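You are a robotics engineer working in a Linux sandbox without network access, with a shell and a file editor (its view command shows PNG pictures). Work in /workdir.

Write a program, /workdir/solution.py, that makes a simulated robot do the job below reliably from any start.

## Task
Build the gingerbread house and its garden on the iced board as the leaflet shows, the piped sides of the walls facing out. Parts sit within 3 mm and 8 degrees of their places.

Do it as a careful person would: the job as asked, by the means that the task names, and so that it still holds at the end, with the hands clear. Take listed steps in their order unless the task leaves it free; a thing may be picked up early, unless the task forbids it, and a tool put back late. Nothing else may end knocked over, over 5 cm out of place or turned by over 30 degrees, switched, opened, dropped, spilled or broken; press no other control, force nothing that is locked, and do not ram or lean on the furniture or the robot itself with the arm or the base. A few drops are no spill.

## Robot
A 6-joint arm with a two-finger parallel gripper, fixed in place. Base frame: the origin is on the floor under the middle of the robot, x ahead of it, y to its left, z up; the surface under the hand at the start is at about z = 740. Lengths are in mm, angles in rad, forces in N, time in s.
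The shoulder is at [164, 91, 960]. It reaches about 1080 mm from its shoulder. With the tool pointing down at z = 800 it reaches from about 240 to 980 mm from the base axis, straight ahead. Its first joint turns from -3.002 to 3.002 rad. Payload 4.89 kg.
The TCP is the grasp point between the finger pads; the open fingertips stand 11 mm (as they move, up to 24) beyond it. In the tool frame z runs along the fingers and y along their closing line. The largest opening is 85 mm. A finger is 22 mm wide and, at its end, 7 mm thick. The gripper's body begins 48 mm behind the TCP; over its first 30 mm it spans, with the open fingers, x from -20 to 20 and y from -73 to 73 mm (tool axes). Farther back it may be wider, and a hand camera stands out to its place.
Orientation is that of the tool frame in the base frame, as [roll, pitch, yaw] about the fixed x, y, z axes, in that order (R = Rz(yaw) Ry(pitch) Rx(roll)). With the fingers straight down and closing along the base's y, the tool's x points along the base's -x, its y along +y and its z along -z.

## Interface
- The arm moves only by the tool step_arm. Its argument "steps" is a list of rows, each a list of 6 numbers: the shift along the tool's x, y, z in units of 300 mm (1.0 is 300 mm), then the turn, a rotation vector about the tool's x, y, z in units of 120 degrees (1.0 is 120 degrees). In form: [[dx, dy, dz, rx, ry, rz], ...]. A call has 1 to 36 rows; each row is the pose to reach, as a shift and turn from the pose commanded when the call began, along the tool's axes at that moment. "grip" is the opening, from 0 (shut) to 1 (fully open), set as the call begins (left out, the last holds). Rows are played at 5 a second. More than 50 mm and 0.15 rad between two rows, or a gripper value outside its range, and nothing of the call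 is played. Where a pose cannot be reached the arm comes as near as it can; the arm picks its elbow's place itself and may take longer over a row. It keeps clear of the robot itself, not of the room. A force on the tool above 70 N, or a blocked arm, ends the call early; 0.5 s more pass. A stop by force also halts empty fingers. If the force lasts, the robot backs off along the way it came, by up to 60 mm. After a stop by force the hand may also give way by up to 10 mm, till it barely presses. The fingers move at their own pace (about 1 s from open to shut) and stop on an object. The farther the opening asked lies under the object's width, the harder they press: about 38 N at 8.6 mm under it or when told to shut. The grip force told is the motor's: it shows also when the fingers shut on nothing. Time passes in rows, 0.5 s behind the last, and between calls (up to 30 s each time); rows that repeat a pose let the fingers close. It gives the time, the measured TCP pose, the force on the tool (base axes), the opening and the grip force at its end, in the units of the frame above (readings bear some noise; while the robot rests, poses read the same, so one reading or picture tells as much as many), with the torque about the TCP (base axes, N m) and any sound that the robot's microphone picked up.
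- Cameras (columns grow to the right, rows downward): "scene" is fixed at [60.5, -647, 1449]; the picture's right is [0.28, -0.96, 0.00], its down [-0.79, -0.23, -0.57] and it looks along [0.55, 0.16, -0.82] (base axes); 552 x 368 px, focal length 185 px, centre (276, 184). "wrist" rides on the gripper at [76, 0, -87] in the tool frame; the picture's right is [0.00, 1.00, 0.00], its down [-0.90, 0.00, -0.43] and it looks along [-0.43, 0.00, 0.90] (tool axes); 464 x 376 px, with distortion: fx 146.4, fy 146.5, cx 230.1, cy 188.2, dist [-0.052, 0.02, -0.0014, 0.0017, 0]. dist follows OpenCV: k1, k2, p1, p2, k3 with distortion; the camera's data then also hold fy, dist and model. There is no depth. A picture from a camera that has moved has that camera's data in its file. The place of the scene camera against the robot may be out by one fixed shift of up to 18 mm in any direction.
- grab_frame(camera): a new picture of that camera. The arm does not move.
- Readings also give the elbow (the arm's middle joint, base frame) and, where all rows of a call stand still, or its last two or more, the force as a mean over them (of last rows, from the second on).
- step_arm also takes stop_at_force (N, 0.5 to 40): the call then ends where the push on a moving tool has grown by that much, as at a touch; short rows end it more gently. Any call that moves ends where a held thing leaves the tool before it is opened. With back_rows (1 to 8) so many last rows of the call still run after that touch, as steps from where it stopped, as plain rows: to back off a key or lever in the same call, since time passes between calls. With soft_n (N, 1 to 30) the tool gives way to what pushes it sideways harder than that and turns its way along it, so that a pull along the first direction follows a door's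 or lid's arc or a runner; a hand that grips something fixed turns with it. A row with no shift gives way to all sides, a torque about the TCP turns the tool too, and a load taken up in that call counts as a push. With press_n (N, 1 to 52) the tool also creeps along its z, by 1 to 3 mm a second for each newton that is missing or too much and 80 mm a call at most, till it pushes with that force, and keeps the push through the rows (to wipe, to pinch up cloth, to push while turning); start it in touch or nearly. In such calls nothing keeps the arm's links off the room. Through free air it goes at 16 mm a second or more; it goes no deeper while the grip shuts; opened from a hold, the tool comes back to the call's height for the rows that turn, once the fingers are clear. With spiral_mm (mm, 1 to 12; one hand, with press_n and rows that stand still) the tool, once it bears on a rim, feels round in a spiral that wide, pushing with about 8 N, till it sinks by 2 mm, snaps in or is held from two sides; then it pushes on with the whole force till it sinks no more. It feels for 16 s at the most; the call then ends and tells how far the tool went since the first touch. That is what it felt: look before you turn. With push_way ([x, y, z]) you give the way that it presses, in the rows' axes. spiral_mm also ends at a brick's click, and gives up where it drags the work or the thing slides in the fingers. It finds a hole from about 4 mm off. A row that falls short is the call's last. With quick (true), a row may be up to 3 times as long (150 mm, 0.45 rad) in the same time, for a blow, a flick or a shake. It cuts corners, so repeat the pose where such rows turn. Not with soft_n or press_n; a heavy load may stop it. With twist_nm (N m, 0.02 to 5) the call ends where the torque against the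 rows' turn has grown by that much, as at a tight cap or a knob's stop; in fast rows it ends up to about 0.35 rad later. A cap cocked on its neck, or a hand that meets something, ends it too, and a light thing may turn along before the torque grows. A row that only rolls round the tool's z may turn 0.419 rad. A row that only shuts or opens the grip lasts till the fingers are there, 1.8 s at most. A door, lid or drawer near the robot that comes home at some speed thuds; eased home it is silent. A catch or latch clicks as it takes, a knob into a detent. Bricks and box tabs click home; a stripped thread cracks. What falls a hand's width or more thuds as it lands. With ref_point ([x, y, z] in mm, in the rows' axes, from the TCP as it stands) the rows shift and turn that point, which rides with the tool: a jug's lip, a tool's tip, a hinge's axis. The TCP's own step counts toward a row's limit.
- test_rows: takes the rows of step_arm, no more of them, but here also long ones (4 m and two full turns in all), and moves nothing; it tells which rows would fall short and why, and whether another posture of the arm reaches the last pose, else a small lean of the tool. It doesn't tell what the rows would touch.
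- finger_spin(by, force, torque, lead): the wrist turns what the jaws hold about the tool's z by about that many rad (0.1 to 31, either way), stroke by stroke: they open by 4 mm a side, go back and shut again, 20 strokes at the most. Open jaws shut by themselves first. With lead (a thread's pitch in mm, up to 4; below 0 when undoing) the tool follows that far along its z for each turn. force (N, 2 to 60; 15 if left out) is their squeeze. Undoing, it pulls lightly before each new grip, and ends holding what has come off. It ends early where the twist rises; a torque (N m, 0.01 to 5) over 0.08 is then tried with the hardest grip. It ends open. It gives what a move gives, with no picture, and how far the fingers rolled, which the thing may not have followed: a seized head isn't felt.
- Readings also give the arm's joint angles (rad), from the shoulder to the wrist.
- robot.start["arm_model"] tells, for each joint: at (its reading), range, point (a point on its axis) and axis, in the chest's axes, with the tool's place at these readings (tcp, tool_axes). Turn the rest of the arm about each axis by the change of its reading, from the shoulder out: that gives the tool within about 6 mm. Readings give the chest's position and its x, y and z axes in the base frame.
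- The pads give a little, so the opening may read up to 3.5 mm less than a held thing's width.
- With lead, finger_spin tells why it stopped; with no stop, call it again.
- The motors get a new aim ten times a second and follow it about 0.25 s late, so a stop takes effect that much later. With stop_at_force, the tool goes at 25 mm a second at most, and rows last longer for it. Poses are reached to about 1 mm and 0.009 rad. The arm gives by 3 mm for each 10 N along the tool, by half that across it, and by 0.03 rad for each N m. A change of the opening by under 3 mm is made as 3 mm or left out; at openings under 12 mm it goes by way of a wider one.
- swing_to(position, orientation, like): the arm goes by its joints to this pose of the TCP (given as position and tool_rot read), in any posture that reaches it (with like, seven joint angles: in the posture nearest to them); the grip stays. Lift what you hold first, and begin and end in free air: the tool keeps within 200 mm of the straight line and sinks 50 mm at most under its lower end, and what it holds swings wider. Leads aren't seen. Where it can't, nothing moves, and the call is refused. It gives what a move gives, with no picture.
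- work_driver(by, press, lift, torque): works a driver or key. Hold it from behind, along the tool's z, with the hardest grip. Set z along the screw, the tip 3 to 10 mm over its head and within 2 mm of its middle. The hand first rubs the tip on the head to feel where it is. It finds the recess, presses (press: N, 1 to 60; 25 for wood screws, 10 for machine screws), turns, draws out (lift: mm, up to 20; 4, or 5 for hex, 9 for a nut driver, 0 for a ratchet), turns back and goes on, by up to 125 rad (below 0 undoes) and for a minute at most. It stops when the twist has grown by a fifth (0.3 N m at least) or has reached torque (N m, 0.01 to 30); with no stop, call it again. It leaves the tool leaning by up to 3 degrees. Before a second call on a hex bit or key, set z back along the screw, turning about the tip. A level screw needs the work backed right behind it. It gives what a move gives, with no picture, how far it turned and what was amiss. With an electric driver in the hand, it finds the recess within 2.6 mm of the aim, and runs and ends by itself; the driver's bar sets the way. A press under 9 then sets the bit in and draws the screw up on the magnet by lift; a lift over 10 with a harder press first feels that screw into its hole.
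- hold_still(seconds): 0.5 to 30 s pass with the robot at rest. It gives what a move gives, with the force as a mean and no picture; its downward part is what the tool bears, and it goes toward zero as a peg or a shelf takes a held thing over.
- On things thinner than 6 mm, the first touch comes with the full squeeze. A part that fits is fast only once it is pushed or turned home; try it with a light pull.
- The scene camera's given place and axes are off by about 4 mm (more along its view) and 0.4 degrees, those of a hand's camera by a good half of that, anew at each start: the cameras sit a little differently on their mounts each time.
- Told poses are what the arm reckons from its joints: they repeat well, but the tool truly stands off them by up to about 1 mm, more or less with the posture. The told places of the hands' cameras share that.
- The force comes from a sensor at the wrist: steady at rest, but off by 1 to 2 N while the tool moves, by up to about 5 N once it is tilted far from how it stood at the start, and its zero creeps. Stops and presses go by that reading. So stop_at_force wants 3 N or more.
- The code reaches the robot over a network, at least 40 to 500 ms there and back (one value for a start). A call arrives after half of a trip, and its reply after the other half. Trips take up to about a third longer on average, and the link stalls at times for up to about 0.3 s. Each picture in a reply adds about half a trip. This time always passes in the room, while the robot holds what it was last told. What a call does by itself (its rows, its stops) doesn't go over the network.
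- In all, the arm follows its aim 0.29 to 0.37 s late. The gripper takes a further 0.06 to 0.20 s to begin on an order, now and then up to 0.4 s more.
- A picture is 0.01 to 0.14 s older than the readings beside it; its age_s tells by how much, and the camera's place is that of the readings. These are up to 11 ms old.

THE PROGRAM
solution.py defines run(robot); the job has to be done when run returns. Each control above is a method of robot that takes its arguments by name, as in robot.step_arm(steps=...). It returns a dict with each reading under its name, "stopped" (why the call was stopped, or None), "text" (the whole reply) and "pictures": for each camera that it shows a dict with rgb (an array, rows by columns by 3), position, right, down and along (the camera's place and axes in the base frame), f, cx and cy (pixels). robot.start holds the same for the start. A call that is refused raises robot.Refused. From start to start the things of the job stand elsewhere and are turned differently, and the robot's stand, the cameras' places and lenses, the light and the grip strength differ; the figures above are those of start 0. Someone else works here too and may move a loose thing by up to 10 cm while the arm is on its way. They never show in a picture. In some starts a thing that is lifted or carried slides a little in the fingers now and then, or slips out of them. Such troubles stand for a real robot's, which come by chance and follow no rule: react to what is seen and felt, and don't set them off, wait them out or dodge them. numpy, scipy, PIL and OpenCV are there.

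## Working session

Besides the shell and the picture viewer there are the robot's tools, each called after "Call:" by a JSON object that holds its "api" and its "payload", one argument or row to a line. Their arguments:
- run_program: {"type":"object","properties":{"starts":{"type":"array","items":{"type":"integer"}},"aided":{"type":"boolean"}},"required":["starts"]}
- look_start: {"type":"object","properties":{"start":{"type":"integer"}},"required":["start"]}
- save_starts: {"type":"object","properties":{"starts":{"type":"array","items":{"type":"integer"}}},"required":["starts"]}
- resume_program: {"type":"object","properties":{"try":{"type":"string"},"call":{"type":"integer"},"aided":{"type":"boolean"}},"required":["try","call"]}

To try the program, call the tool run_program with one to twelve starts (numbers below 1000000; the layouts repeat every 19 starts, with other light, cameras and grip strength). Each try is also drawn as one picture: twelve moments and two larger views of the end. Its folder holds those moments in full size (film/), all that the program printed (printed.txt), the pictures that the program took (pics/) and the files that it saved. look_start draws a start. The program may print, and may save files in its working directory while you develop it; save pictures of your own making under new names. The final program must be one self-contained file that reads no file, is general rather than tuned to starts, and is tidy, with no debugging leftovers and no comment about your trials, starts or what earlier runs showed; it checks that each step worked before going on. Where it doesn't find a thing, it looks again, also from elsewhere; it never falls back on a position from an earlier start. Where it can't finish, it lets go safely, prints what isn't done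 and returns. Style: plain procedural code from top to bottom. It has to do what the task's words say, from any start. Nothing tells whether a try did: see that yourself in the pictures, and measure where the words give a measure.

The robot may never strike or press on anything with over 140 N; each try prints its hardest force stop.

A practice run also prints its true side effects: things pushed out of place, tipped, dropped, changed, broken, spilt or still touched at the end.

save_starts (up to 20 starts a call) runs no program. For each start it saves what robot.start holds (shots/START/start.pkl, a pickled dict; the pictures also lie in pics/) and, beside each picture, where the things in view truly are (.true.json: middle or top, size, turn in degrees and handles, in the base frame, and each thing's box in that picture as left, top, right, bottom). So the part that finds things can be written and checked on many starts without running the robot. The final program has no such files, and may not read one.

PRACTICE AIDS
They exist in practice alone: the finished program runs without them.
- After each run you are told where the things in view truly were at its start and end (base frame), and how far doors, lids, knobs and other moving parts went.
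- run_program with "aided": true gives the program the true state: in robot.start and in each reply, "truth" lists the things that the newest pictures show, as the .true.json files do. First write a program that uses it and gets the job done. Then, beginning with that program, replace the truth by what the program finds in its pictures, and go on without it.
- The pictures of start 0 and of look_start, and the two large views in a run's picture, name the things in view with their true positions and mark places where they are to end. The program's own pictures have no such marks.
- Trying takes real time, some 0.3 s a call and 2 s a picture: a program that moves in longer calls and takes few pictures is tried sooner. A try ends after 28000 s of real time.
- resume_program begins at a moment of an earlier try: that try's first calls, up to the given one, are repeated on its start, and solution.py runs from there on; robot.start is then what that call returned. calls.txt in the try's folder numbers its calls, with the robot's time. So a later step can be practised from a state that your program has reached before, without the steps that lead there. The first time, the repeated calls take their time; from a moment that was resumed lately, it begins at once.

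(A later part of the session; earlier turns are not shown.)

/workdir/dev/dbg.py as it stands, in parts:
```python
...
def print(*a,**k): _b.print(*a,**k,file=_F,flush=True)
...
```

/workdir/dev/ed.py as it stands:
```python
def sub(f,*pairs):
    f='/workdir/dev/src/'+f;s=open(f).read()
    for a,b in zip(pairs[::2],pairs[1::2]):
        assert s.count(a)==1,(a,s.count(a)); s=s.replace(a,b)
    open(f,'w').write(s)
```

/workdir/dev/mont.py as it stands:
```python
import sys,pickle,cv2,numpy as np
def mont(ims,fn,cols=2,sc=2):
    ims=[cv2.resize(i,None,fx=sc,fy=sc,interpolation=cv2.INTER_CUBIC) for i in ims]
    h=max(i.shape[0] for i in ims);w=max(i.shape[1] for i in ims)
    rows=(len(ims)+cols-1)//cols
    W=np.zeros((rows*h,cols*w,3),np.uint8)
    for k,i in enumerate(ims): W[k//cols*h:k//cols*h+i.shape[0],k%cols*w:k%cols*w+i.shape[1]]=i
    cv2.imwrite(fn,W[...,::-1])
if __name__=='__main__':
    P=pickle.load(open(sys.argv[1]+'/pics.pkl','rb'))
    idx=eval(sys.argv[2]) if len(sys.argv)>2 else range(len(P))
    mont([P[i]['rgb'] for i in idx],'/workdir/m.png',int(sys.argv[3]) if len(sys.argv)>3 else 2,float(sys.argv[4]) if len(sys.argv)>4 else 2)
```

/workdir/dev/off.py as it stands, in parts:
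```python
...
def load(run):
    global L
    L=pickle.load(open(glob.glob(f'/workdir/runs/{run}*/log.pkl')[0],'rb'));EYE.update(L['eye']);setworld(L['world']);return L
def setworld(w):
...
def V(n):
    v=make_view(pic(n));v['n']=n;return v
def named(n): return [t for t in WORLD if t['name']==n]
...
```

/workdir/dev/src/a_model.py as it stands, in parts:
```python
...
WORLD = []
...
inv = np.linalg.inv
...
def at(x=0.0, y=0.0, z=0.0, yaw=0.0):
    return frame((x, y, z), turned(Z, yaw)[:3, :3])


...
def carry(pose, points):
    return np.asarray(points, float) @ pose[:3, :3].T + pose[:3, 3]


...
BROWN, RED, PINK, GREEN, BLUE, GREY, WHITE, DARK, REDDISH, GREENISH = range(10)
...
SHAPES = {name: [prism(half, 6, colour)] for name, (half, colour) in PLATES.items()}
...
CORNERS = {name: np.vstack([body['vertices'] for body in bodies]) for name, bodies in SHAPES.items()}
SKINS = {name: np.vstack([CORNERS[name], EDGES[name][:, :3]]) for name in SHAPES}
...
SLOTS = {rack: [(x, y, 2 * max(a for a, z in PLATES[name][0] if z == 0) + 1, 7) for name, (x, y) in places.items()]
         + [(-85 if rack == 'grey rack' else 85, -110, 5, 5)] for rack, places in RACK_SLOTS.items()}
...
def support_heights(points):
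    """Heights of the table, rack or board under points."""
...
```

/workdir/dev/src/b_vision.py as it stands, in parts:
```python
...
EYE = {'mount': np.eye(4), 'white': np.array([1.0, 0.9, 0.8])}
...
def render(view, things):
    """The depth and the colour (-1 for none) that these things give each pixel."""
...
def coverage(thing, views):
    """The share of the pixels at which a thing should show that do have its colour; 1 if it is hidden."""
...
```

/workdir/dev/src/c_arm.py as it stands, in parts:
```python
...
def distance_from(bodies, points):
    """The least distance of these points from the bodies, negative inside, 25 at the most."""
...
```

View /workdir/m.png

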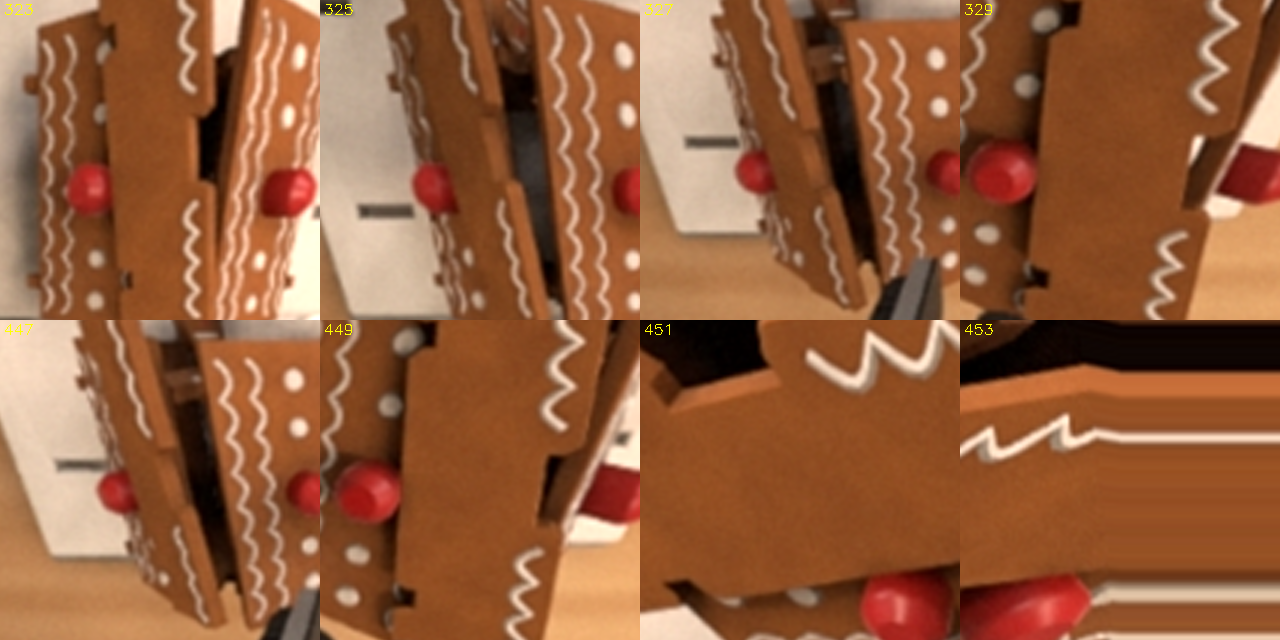

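```bash
cd /workdir && cat > /tmp/a.py <<'E'
exec(open('dev/off.py').read())
load('040_start271'); last=None
for i,c in enumerate(L['calls'],1):
    for t in c[2].get('truth',[]):
        if t['name']=='biscuit door':
            k={a:b for a,b in t.items() if a not in('centre','yaw','tilt','box','name','boxes')}
            if k!=last: print(i,k); last=k
    if 'crack' in c[2]['text'] or 'snap' in c[2]['text']: print(i,c[2]['text'][-200:])
print([(i,c[2]['opening'],c[2]['finger_force']) for i,c in enumerate(L['calls'],1) if 'opening' in c[2] and 750<i<800 and c[2]['finger_force']>2][::2])
print([(i,c[2]['force']) for i,c in enumerate(L['calls'],1) if 'force' in c[2] and np.linalg.norm(c[2]['force'])>7])
E
python /tmp/a.py | cut -c1-900; grep -n "DROP-snow" runs/040_start266/log.txt | head -1; awk '/seek-snow-NONE/{f++} f==1' runs/040_start266/log.txt | head -12 | cut -c1-170
```

```text
1 {'size': [24.0, 6.0, 50.0], 'foot_top_z': [744.0, 794.0]}
187 {'size': [24.0, 6.0, 50.0], 'foot_top_z': [760.0, 810.0]}
188 {'size': [24.0, 6.0, 50.0], 'foot_top_z': [802.0, 852.0]}
189 {'size': [24.0, 6.0, 50.0], 'foot_top_z': [760.0, 810.0]}
223 {'size': [24.0, 6.0, 50.0], 'foot_top_z': [776.0, 826.0]}
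224 {'size': [24.0, 6.0, 50.0], 'foot_top_z': [791.0, 841.0]}
226 {'size': [24.0, 6.0, 50.0], 'foot_top_z': [767.0, 817.0]}
227 {'size': [24.0, 6.0, 50.0], 'foot_top_z': [744.0, 794.0]}
704 {'size': [24.0, 6.0, 50.0], 'foot_top_z': [760.0, 810.0]}
705 {'size': [24.0, 6.0, 50.0], 'foot_top_z': [858.0, 909.0]}
706 {'size': [24.0, 6.0, 50.0], 'foot_top_z': [760.0, 784.0]}
740 {'size': [24.0, 6.0, 50.0], 'foot_top_z': [759.0, 765.0]}
755 {'size': [24.0, 6.0, 50.0], 'foot_top_z': [776.0, 782.0]}
756 {'size': [24.0, 6.0, 50.0], 'foot_top_z': [798.0, 804.0]}
758 {'size': [24.0, 6.0, 50.0], 'foot_top_z': [774.0, 780.0]}
759 {'size': [24.0, 6.0, 50.0], 'foot_top_z': [753.0, 759.0]}
775 {'size': [24.0, 6.0, 50.0], 'foot_top_z': [769.0, 775.0]}
776 {'size': [24.0, 6.0, 50.0], 'foot_top_z': [790.0, 840.0]}
778 {'size': [24.0, 6.0, 50.0], 'foot_top_z': [790.0, 841.0]}
780 {'size': [24.0, 6.0, 50.0], 'foot_top_z': [792.0, 842.0]}
781 {'size': [24.0, 6.0, 50.0], 'foot_top_z': [791.0, 842.0]}
782 {'size': [24.0, 6.0, 50.0], 'foot_top_z': [767.0, 818.0]}
783 {'size': [24.0, 6.0, 50.0], 'foot_top_z': [754.0, 804.0]}
785 {'size': [24.0, 6.0, 50.0], 'foot_top_z': [757.0, 807.0]}
786 {'size': [24.0, 6.0, 50.0], 'foot_top_z': [754.0, 804.0]}
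787 {'size': [24.0, 6.0, 50.0], 'foot_top_z': [756.0, 807.0]}
788 {'size': [24.0, 6.0, 50.0], 'foot_top_z': [753.0, 804.0]}
789 {'size': [24.0, 6.0, 50.0], 'foot_top_z': [757.0, 807.0]}
790 {'size': [24.0, 6.0, 50.0], 'foot_top_z': [754.0, 804.0]}
791 {'size': [24.0, 6.0, 50.0], 'foot_top_z': [756.0, 807.0]}
792 {'size': [24.0, 6.0, 50.0], 'foot_top_z': [752.0, 802.0]}
793 {'size': [24.0, 6.0, 50.0], 'foot_top_z': [756.0, 807.0]}
794 {'size': [24.0, 6.0, 50.0], 'foot_top_z': [754.0, 804.0]}
795 {'size': [24.0, 6.0, 50.0], 'foot_top_z': [756.0, 807.0]}
796 {'size': [24.0, 6.0, 50.0], 'foot_top_z': [749.0, 800.0]}
797 {'size': [24.0, 6.0, 50.0], 'foot_top_z': [745.0, 795.0]}
798 {'size': [24.0, 6.0, 50.0], 'foot_top_z': [744.0, 793.0]}
851 {'size': [24.0, 6.0, 50.0], 'foot_top_z': [744.0, 794.0]}
852 {'size': [24.0, 6.0, 50.0], 'foot_top_z': [760.0, 809.0]}
853 {'size': [24.0, 6.0, 50.0], 'foot_top_z': [790.0, 840.0]}
855 {'size': [24.0, 6.0, 50.0], 'foot_top_z': [765.0, 816.0]}
856 {'size': [24.0, 6.0, 50.0], 'foot_top_z': [744.0, 794.0]}
910 {'size': [24.0, 6.0, 50.0], 'foot_top_z': [759.0, 809.0]}
911 {'size': [24.0, 6.0, 50.0], 'foot_top_z': [911.0, 962.0]}
912 {'size': [24.0, 6.0, 50.0], 'foot_top_z': [797.0, 847.0]}
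914 {'size': [24.0, 6.0, 50.0], 'foot_top_z': [772.0, 822.0]}
915 {'size': [24.0, 6.0, 50.0], 'foot_top_z': [750.0, 800.0]}
[(754, 23.1, 18.8), (756, 23.1, 18.2), (759, 23.1, 17.9), (775, 23.1, 15.7), (778, 23.1, 15.9), (782, 23.1, 15.3), (784, 23.1, 15.6), (786, 23.1, 15.5), (788, 23.1, 15.7), (790, 23.1, 15.9), (792, 23.1, 15.7), (794, 23.1, 16.1), (796, 23.1, 15.7)]
[]
416:   DROP-snow (333.1,-597.9,848.7 yaw 45.0 tilt 179.8)
  seek@354: seek-snow-NONE cpu 101
  sightings@358: snowman [] cpu 5
     fit snowman [356, 358] share 0.22 d [-0.4  0.5  0.3  0.5  1.6  2.7] (333.9,-597.1,750.3 yaw -132.4 tilt 1.7)
     fit snowman [356, 358] share 0.25 d [ 1.6  0.2  0.4  0.4 -2.  -0.7] (334.6,-596.0,812.6 yaw 45.6 tilt 177.9)
  sightings@362: snowman ['(299.7,-640.9,912.1 yaw -52.3 tilt 126.3)'] cpu 16
     fit snowman [356, 358, 360, 362] share 0.74 d [ 1.3  0.4 -0.5  0.4 -1.3 -3. ] (333.3,-598.3,749.8 yaw -135.4 tilt 1.0)
     fit snowman [356, 358, 360, 362] share 0.18 d [-0.9 -5.   1.5 -9.6  0.4 -3. ] (328.0,-595.2,811.6 yaw 50.6 tilt 169.6)
     fit snowman [356, 358, 360, 362] share 0.11 d [-3.3  0.4  0.9 -0.7  6.6 -5.3] (297.1,-638.9,913.1 yaw -43.1 tilt 129.0)
     fit snowman [356, 358, 360, 362] share 0.03 d [-0.3  0.5 -0.1  0.4  0.2 -0.4] (251.7,-658.0,874.9 yaw 127.6 tilt 53.9)
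  examine@362: snowman (333.3,-598.3,749.8 yaw -135.4 tilt 1.0) None cpu 23
     fit board [365, 367, 369, 371] share 0.95 d [ 0.3 -0.1 -0.  -0.  -0.   0.1] (433.6,-539.5,740.0 yaw -135.1 tilt 0.0)
     fit pointed tree [365, 367, 369, 371] share 0.67 d [-0.8 -1.   0.7 -1.1  0.2  0.4] (554.5,-504.5,760.2 yaw 135.4 tilt 0.5)
```

```bash
cd /workdir && sed -n 135,246p dev/src/b_vision.py
```

```text
            scale = view['lens'][0, 0] / depth
            inner = index(view, places - normals * np.maximum(scale * np.minimum(probe, edges[:, 13]), 1.0)[..., None])
            outer = index(view, places + normals * np.maximum(scale * probe, 2.0)[..., None])
            step = np.clip(view['maps'][(colours, *inner)] - view['maps'][(colours, *outer)], -1, 1)
            seen = view['open'][inner] & view['open'][outer]
            gain = gain + (step * length * seen).sum(1)
            total = total + (length * np.where(seen, 1, 0.3)).sum(1)
        scores.append(gain / total)
    return np.concatenate(scores)


def search(edges, views, poses, spread, probe, keep=30, pivot=np.eye(4)):
    """Climbs from the best of many poses to the one that fits the views best. Gives it and its likeness."""
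    few = edges[RANDOM.permutation(len(edges))[:150]]
    poses = poses[np.argsort(-likeness(few, views, poses, probe))[:keep]]
    for shrink in 0.7 ** np.arange(8):
        steps = RANDOM.normal(size=(len(poses), 30, 6)) * spread * shrink
        steps[:, 0] = 0
        tried = poses[:, None] @ (pivot @ nudges(steps.reshape(-1, 6)) @ inv(pivot)).reshape(len(poses), -1, 4, 4)
        scores = likeness(edges, views, tried.reshape(-1, 4, 4), max(probe * shrink, 2.0)).reshape(len(poses), -1)
        order = np.argsort(-scores.max(1))[:max(4, int(len(poses) * 0.7))]
        poses = tried[order, scores.argmax(1)[order]]
    return poses[0], scores.max()


def match_edges(thing, edges, view, reach):
    """Finds, across each visible piece of the silhouette, the edge in the picture."""
    places, normals, length, depth = (a[0] for a in outline(edges, view, thing['pose'][None]))
    distance, behind = render(view, WORLD)
    colours = edges[:, 12].astype(int)
    inner, outer = index(view, places - normals), index(view, places + 2 * normals)
    slack = np.where(colours >= DARK, 6, 4)
    seen = ((length > 0.7) & view['open'][inner] & view['open'][outer] & (behind[outer] != colours)
            & (distance[outer] > depth - slack) & (distance[inner] > depth - 12)
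            & ((behind[inner] == colours) | (colours >= DARK)))
    if not seen.any():
        return np.zeros((0, 3)), np.zeros((0, 2)), np.zeros((0, 2)), np.zeros(0), 0.0
    places, normals, length, colours = places[seen], normals[seen], length[seen], colours[seen]
    offsets = np.arange(-reach - 2, reach + 2.1, 0.25)
    sideways = normals[:, ::-1] * (1, -1) * np.minimum(length, 8)[:, None]
    grid = places[:, None] + normals[:, None] * offsets[:, None]
    profile = np.mean([cv2.remap(view['rgb'], (grid + sideways[:, None] * k).astype(np.float32), None, cv2.INTER_LINEAR)
                       for k in (-0.3, -0.1, 0.1, 0.3)], 0)
    slope = 4 * np.linalg.norm(gaussian_filter1d(profile, 2.5, axis=1, order=1), axis=2)
    kind = view['maps'][(colours[:, None], *index(view, grid))]
    contrast = np.clip(kind[:, 1:-15] - kind[:, 15:-1], 0, 1)
    before, middle, after = slope[:, 7:-9], slope[:, 8:-8], slope[:, 9:-7]
    merit = (middle > before) * (middle >= after) * contrast * np.sqrt(middle) / (1 + (offsets[8:-8] / reach) ** 2)
    best = np.arange(len(places)), merit.argmax(1)
    found = (merit[best] > 0) & (contrast[best] > 0.3) & (middle[best] > 4)
    bend = np.minimum(before[best] - 2 * middle[best] + after[best], -1e-6)
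    offset = offsets[8:-8][best[1]] + 0.125 * (before[best] - after[best]) / bend
    weight = np.minimum(length, 8) * ramp(contrast[best], 0, 0.7) * ramp(middle[best], 0, 10)
    return (edges[seen, :3][found], (places + normals * offset[:, None])[found], normals[found], weight[found],
            np.minimum(length, 8).sum())


def refine(thing, views, sigma, edges=None, reaches=(3, 2, 1.5), pivot=None, calibrate=False):
    """Fits a thing's pose to the edges in the views. Gives the share of the outline that was found.

    sigma says how far the pose may be off, at a pivot given in the thing's frame or else at its middle.
    With calibrate, the hand camera's mount is fitted along.
    """
    edges = EDGES[thing['name']] if edges is None else edges
    pivot = at(*centroid(thing['name'])) if pivot is None else pivot
    first, share = thing['pose'] @ pivot, 0.0
    stiffness = 1 / np.r_[sigma, np.array([4, 4, 4, 0.01, 0.01, 0.01]) * (1 if calibrate else 1e-4), 0.15] ** 2
    mount, swell = EYE['mount'], 0.0
    for reach in reaches:
        matches = [match_edges(thing, edges, view, reach) for view in views]
        for _ in range(4):
            system = np.diag(stiffness)
            pull = -stiffness * np.r_[difference(first, thing['pose'] @ pivot), difference(mount, EYE['mount']), swell]
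            found = 0.0
            for view, (points, targets, normals, weight, _) in zip(views, matches):
                pose, points = inv(camera(view)) @ thing['pose'] @ pivot, carry(inv(pivot), points)
                seen = carry(pose, points)
                miss = ((pixels(view, seen) - targets) * normals).sum(1) + swell
                way = normals * view['lens'].diagonal()[:2] / seen[:, 2:]
                way = np.c_[way, -(way * seen[:, :2]).sum(1) / seen[:, 2]]
                own = way @ pose[:3, :3]
                slopes = np.c_[own, np.cross(points, own), -way, -np.cross(seen, way), np.ones(len(miss))]
                trust = weight / (1 + (miss / (0.25 * reach)) ** 2)
                system += slopes.T @ (slopes * trust[:, None])
                pull -= slopes.T @ (trust * miss)
                found += (weight * (abs(miss) < 0.8)).sum()
            step = np.linalg.solve(system, pull)
            put(thing, thing['pose'] @ pivot @ nudges(step[:6])[0] @ inv(pivot))
            swell += step[12]
            if calibrate:
                EYE['mount'] = EYE['mount'] @ nudges(step[6:12])[0]
        share = found / (sum(match[4] for match in matches) + 20)
    return share


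def marks_shown(pose, views):
    """How clearly both the red and the green marks of the snowman show at a pose (0 to 1)."""
    edges = EDGES['snowman']
    return max(0, min(likeness(edges[edges[:, 12] == colour], views, pose[None], 2.5)[0] for colour in (REDDISH, GREENISH)))


def coverage(thing, views):
    """The share of the pixels at which a thing should show that do have its colour; 1 if it is hidden."""
    hits = total = 10
    for view in views:
        depth, colour = render(view, [thing])
        shown = (colour >= 0) & (colour < GREY) & view['open'] & (depth < render(view, WORLD)[0] + 0.1)
        hits += (view['maps'][:, shown][colour[shown], np.arange(shown.sum())] > 0.3).sum()
        total += shown.sum()
    return hits / total
```

```bash
cd /workdir && awk '/examine@362/{f=1} f' runs/040_start266/log.txt | grep -E "snow" | head -12 | cut -c1-170; cat > /tmp/a.py <<'E'
exec(open('dev/off.py').read())
def cov2(thing, views):
    hits, total = np.full((2, WHITE + 1), 10.0)
    for view in views:
        depth, colour = render(view, [thing])
        shown = (colour >= 0) & view['open'] & (depth < render(view, WORLD)[0] + 0.1)
        kinds = colour[shown]
        np.add.at(hits, kinds, view['maps'][:, shown][np.minimum(kinds, GREY), np.arange(len(kinds))] > 0.3)
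        np.add.at(total, kinds, 1)
    return np.round((hits/total)[total>10],2)
import collections
R=collections.defaultdict(list)
for r in ['033_start247','033_start251','033_start256','033_start257','033_start260','040_start267','040_start271']:
    load(r); fs=[f for f in L['fits'] if len(f['views'])==4 and f['name'] not in SLOTS]
    last=fs[-1]['views']
    for f in [f for f in fs if f['views']==last]:
        EYE.update(f['eye']); setworld(f['world']); t=min(named(f['name']),key=lambda t:np.linalg.norm(t['pose']-f['pose']))
        R[f['name']].append('%.2f%s'%(f['share'],cov2(t,[V(n) for n in last]).tolist()))
for k,v in R.items(): print(k,' '.join(v).replace('0.','.').replace(', ',' '))
E
python /tmp/a.py
```

```text
  examine@362: snowman (333.3,-598.3,749.8 yaw -135.4 tilt 1.0) None cpu 23
===== snowman 371
  sightings@375: snowman [] cpu 5
     fit snowman [373, 375] share 0.49 d [-3.9  1.8 -5.5  1.7 17.9  0.8] (337.5,-596.8,744.3 yaw -134.0 tilt 18.5)
     fit snowman [373, 375] share 0.69 d [-16.   -0.1  10.2  -0.6  18.4   0.8] (321.0,-609.1,802.5 yaw 44.2 tilt 161.2)
  sightings@379: snowman [] cpu 25
     fit snowman [373, 375, 377, 379] share 0.27 d [-1.3 -2.5 -1.6 -1.8 12.6 -1.1] (337.0,-593.9,743.1 yaw -134.7 tilt 30.9)
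     fit snowman [373, 375, 377, 379] share 0.23 d [ 0.1  0.5 -1.4  2.5 14.5  2.4] (321.6,-609.3,805.5 yaw 43.8 tilt 147.3)
  examine@379: snowman None None cpu 31
  sightings@383: snowman [] cpu 12
  sightings@387: snowman [] cpu 10
  sightings@391: snowman [] cpu 11
fence .67[.47] .68[.54] .77[.56] .77[.58] .73[.57] .79[.62] .50[.4] .44[.39] .65[.51] .65[.55] .83[.61] .73[.6] .77[.48] .59[.53]
lollipop .77[.57 .87] .75[.59 .88] .80[.57 .95] .71[.58 .9] .74[.56 .95] .77[.57 .95] .58[.4 .97] .61[.39 .94] .76[.52 .96] .72[.53 .96] .81[.65 .82] .81[.62 .92] .84[.57 .89] .78[.58 .95]
man .64[.59] .67[.61] .74[.64] .76[.69] .68[.64] .75[.67] .47[.49] .40[.47] .60[.6] .60[.62] .73[.68] .71[.7] .72[.55] .58[.55]
snowman .29[.96] .40[.93] .32[.93] .30[.99] .33[.98] .31[.95] .23[.96]
pointed tree .60[.71] .67[.75] .73[.76] .77[.8] .68[.7] .73[.75] .72[.8] .63[.72] .68[.74] .75[.77] .69[.75] .77[.8] .56[.64] .24[.28]
chimney .88[.97 .92] .87[1.0 .89] .88[1.0 .9] .89[.9 .93] .92[.96 .93] .81[.97 .91] .15[.75 .15]
door .46[.47] .61[.58] .63[.78] .43[.55] .54[.54] .54[.51] .51[.5]
roof .48[.58 .73] .56[.62 .77] .48[.63 .71] .00[.41 .02]
```

```bash
cd /workdir && cat > /tmp/e.py <<'E'
exec(open('dev/ed.py').read())
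sub('b_vision.py','''    """The share of the pixels at which a thing should show that do have its colour; 1 if it is hidden."""
    hits = total = 10
    for view in views:
        depth, colour = render(view, [thing])
        shown = (colour >= 0) & (colour < GREY) & view['open'] & (depth < render(view, WORLD)[0] + 0.1)
        hits += (view['maps'][:, shown][colour[shown], np.arange(shown.sum())] > 0.3).sum()
        total += shown.sum()
    return hits / total
''','''    """The share of the pixels at which a colour of a thing should show that do have it, for the worst colour; 1 if hidden."""
    hits, total = np.full((2, WHITE + 1), 10.0)
    for view in views:
        depth, colour = render(view, [thing])
        shown = (colour >= 0) & view['open'] & (depth < render(view, WORLD)[0] + 0.1)
        np.add.at(hits, colour[shown], view['maps'][:, shown][np.minimum(colour[shown], GREY), np.arange(shown.sum())] > 0.3)
        np.add.at(total, colour[shown], 1)
    return (hits / total).min()
''')
E
python /tmp/e.py; cat > dev/t_exam.py <<'E'
exec(open('dev/off.py').read())
import re
KEY={'wall':'wall','window gable':'window','doorway gable':'doorway','door':'biscuit door','ridge':'ridge','forked tree':'forked','pointed tree':'pointed','man':'gingerbread man','snowman':'snowman','fence':'fence','roof':'roof','chimney':'chimney'}
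for r in sys.argv[1:]:
    load(r); seen=set()
    for m in re.finditer(r'examine@(\d+): ([a-z ]+) \(([-\d.]+),([-\d.]+),([-\d.]+)',open(glob.glob(f'runs/{r}*/log.txt')[0]).read()):
        n,name,p=int(m[1]),m[2],np.array(m.groups()[2:],float)
        if name not in KEY or n<48: continue
        fs=[f for f in L['fits'] if f['name']==name and f['views'][-1]==n and np.linalg.norm(f['pose'][:3,3]-p)<.3]
        if not fs: continue
        f=fs[0]; EYE.update(f['eye']); setworld(f['world']); t=min(named(name),key=lambda t:np.linalg.norm(t['pose']-f['pose']))
        tr=[q for k in f['views'] for c in L['calls'][k-2:k] for q in c[2].get('truth',[]) if KEY[name] in q['name']]
        mid=carry(t['pose'],(CORNERS[name].min(0)+CORNERS[name].max(0))/2)
        err=min([np.linalg.norm(mid-q['centre']) for q in tr],default=-1)
        skin=carry(t['pose'],SKINS[name]); lv=support_heights(skin); hi=skin[skin[:,2]>lv+1]
        parts=min(distance_from(SHAPES[o['name']],carry(inv(o['pose']),skin)) for o in WORLD if o is not t and o['name'] not in SLOTS)
        c=coverage(t,[V(k) for k in f['views']])
        if err>3 or err<0 or f['share']*c<.35 or parts<-1: print(r[-3:],n,name[:5],'err %.0f share %.2f cov %.2f parts %.1f floor %.1f'%(err,f['share'],c,parts,(skin[:,2]-lv).min()))
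E
python dev/t_exam.py 040_start274 > /tmp/f1.txt & python dev/t_exam.py 040_start266 040_start267 040_start271 039_start267 > /tmp/f2.txt; wait; cat /tmp/f1.txt /tmp/f2.txt | paste - - | cut -c1-170
```

```text
274 453 ridge err 59 share 0.44 cov 0.75 parts -3.2 floor -9.2	274 478 ridge err 131 share 0.37 cov 0.68 parts -2.8 floor -30.1
274 487 ridge err 150 share 0.46 cov 0.73 parts -3.2 floor 4.8	274 500 ridge err 149 share 0.46 cov 0.71 parts -2.2 floor 4.3
274 515 ridge err 155 share 0.48 cov 0.68 parts -3.2 floor 3.8	274 523 ridge err 152 share 0.52 cov 0.71 parts -3.2 floor 1.0
274 572 ridge err 153 share 0.49 cov 0.70 parts -3.2 floor 0.8	274 590 ridge err 154 share 0.46 cov 0.73 parts -3.0 floor 6.1
274 619 forke err 180 share 0.71 cov 0.87 parts 23.9 floor -0.0	274 635 ridge err 157 share 0.48 cov 0.72 parts -3.2 floor 2.7
274 653 ridge err 156 share 0.50 cov 0.69 parts -2.0 floor 1.4	274 981 ridge err 118 share 0.50 cov 0.73 parts -0.5 floor 0.5
274 1281 forke err 508 share 0.68 cov 0.88 parts 25.0 floor -0.6	274 1365 point err 643 share 0.76 cov 0.93 parts 25.0 floor -10.0
274 1515 point err 504 share 0.69 cov 0.93 parts 25.0 floor -10.0	274 1554 point err 504 share 0.72 cov 0.93 parts 25.0 floor -10.0
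274 1745 ridge err 94 share 0.35 cov 0.77 parts 7.8 floor 2.1	274 1765 ridge err 91 share 0.36 cov 0.78 parts 1.9 floor 0.5
274 1779 ridge err 96 share 0.40 cov 0.70 parts 25.0 floor 4.8	274 1853 point err 221 share 0.68 cov 0.84 parts -0.8 floor 0.5
274 1862 ridge err 104 share 0.39 cov 0.72 parts 25.0 floor 2.4	274 1875 ridge err 104 share 0.39 cov 0.73 parts 25.0 floor 2.7
274 1888 ridge err 96 share 0.37 cov 0.71 parts 25.0 floor 3.7	274 1901 ridge err 105 share 0.38 cov 0.75 parts 25.0 floor 2.9
274 1918 ridge err 112 share 0.43 cov 0.75 parts 25.0 floor -0.6	274 1931 ridge err 112 share 0.43 cov 0.75 parts 25.0 floor 0.4
274 1944 ridge err 112 share 0.39 cov 0.75 parts 25.0 floor 0.6	274 1952 ridge err 112 share 0.39 cov 0.75 parts 25.0 floor 1.6
274 1968 ridge err 112 share 0.40 cov 0.75 parts 25.0 floor 1.6	274 1981 ridge err 112 share 0.42 cov 0.75 parts 25.0 floor 0.1
274 1994 ridge err 116 share 0.41 cov 0.75 parts 25.0 floor -0.0	274 2007 ridge err 116 share 0.36 cov 0.75 parts 25.0 floor -0.0
274 2020 ridge err 123 share 0.39 cov 0.76 parts 25.0 floor 0.0	274 2033 ridge err 116 share 0.37 cov 0.76 parts 25.0 floor 0.0
266 87 wall err 1 share 0.86 cov 0.83 parts -2.5 floor -2.2	266 103 wall err 1 share 0.88 cov 0.84 parts -2.7 floor -2.0
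266 116 wall err 0 share 0.87 cov 0.84 parts -2.7 floor -2.8	266 129 wall err 1 share 0.87 cov 0.83 parts -2.7 floor -2.5
266 142 wall err 0 share 0.86 cov 0.84 parts -2.6 floor -2.9	266 155 wall err 0 share 0.86 cov 0.84 parts -2.8 floor -2.4
266 168 wall err 0 share 0.88 cov 0.84 parts -2.8 floor -3.3	266 181 wall err 0 share 0.89 cov 0.84 parts -2.7 floor -2.5
266 225 forke err 340 share 0.57 cov 0.68 parts 25.0 floor -10.1	266 243 forke err 340 share 0.56 cov 0.75 parts 25.0 floor -10.4
266 555 fence err 478 share 0.72 cov 0.69 parts 21.1 floor -10.5	266 571 fence err 478 share 0.67 cov 0.70 parts 21.1 floor -9.9
266 598 wall err 1 share 0.87 cov 0.83 parts -2.9 floor -2.7	266 611 wall err 1 share 0.85 cov 0.83 parts -3.0 floor -2.7
266 624 wall err 1 share 0.84 cov 0.82 parts -2.9 floor -2.9	266 637 wall err 1 share 0.86 cov 0.82 parts -3.0 floor -2.0
266 650 wall err 1 share 0.87 cov 0.82 parts -2.8 floor -2.4	266 663 wall err 1 share 0.85 cov 0.82 parts -2.9 floor -2.6
266 676 wall err 1 share 0.85 cov 0.82 parts -3.0 floor -2.9	266 716 wall err 1 share 0.87 cov 0.83 parts -3.0 floor -2.8
266 729 wall err 1 share 0.85 cov 0.82 parts -2.8 floor -2.4	266 742 wall err 1 share 0.85 cov 0.82 parts -3.0 floor -2.8
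266 755 wall err 1 share 0.86 cov 0.83 parts -3.0 floor -3.1	266 768 wall err 1 share 0.84 cov 0.83 parts -2.8 floor -2.8
266 781 wall err 1 share 0.85 cov 0.83 parts -2.8 floor -2.9	266 794 wall err 1 share 0.85 cov 0.83 parts -2.9 floor -2.8
267 322 chimn err 1 share 0.66 cov 0.52 parts 25.0 floor 0.0	267 518 man err 602 share 0.71 cov 0.75 parts 12.0 floor -9.9
267 534 man err 602 share 0.75 cov 0.76 parts 12.2 floor -10.4	267 851 fence err 9 share 0.50 cov 0.65 parts 11.8 floor -12.7
271 238 door err 1 share 0.52 cov 0.53 parts 25.0 floor -10.1	271 535 man err 3 share 0.48 cov 0.59 parts 20.5 floor -11.9
271 551 man err 2 share 0.48 cov 0.64 parts 21.5 floor -12.1	271 719 door err 2 share 0.60 cov 0.52 parts 8.3 floor -2.6
271 736 door err 3 share 0.59 cov 0.54 parts 7.1 floor -2.6	271 807 door err 2 share 0.62 cov 0.54 parts 25.0 floor -9.1
271 817 door err 1 share 0.61 cov 0.55 parts 25.0 floor -9.7	271 827 door err 1 share 0.60 cov 0.55 parts 25.0 floor -9.4
271 837 door err 2 share 0.61 cov 0.54 parts 25.0 floor -9.1	271 847 door err 2 share 0.62 cov 0.53 parts 25.0 floor -9.3
271 866 door err 2 share 0.57 cov 0.50 parts 25.0 floor -12.7	271 877 door err 1 share 0.51 cov 0.49 parts 25.0 floor -10.0
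267 214 point err 276 share 0.72 cov 0.89 parts 25.0 floor 0.0	267 238 point err 460 share 0.74 cov 0.91 parts 18.8 floor 0.0
267 261 point err 488 share 0.55 cov 0.93 parts -1.8 floor -0.7	267 288 point err 488 share 0.59 cov 0.93 parts -1.5 floor -2.8
267 306 point err 488 share 0.57 cov 0.93 parts -2.3 floor -2.1	267 322 point err 488 share 0.56 cov 0.93 parts -1.5 floor -3.8
267 347 point err 460 share 0.67 cov 0.91 parts 20.5 floor 0.0	267 374 point err 488 share 0.54 cov 0.94 parts -1.8 floor 1.5
267 392 point err 489 share 0.51 cov 0.94 parts -2.2 floor 0.9	267 408 point err 488 share 0.60 cov 0.93 parts -1.6 floor -2.4
```

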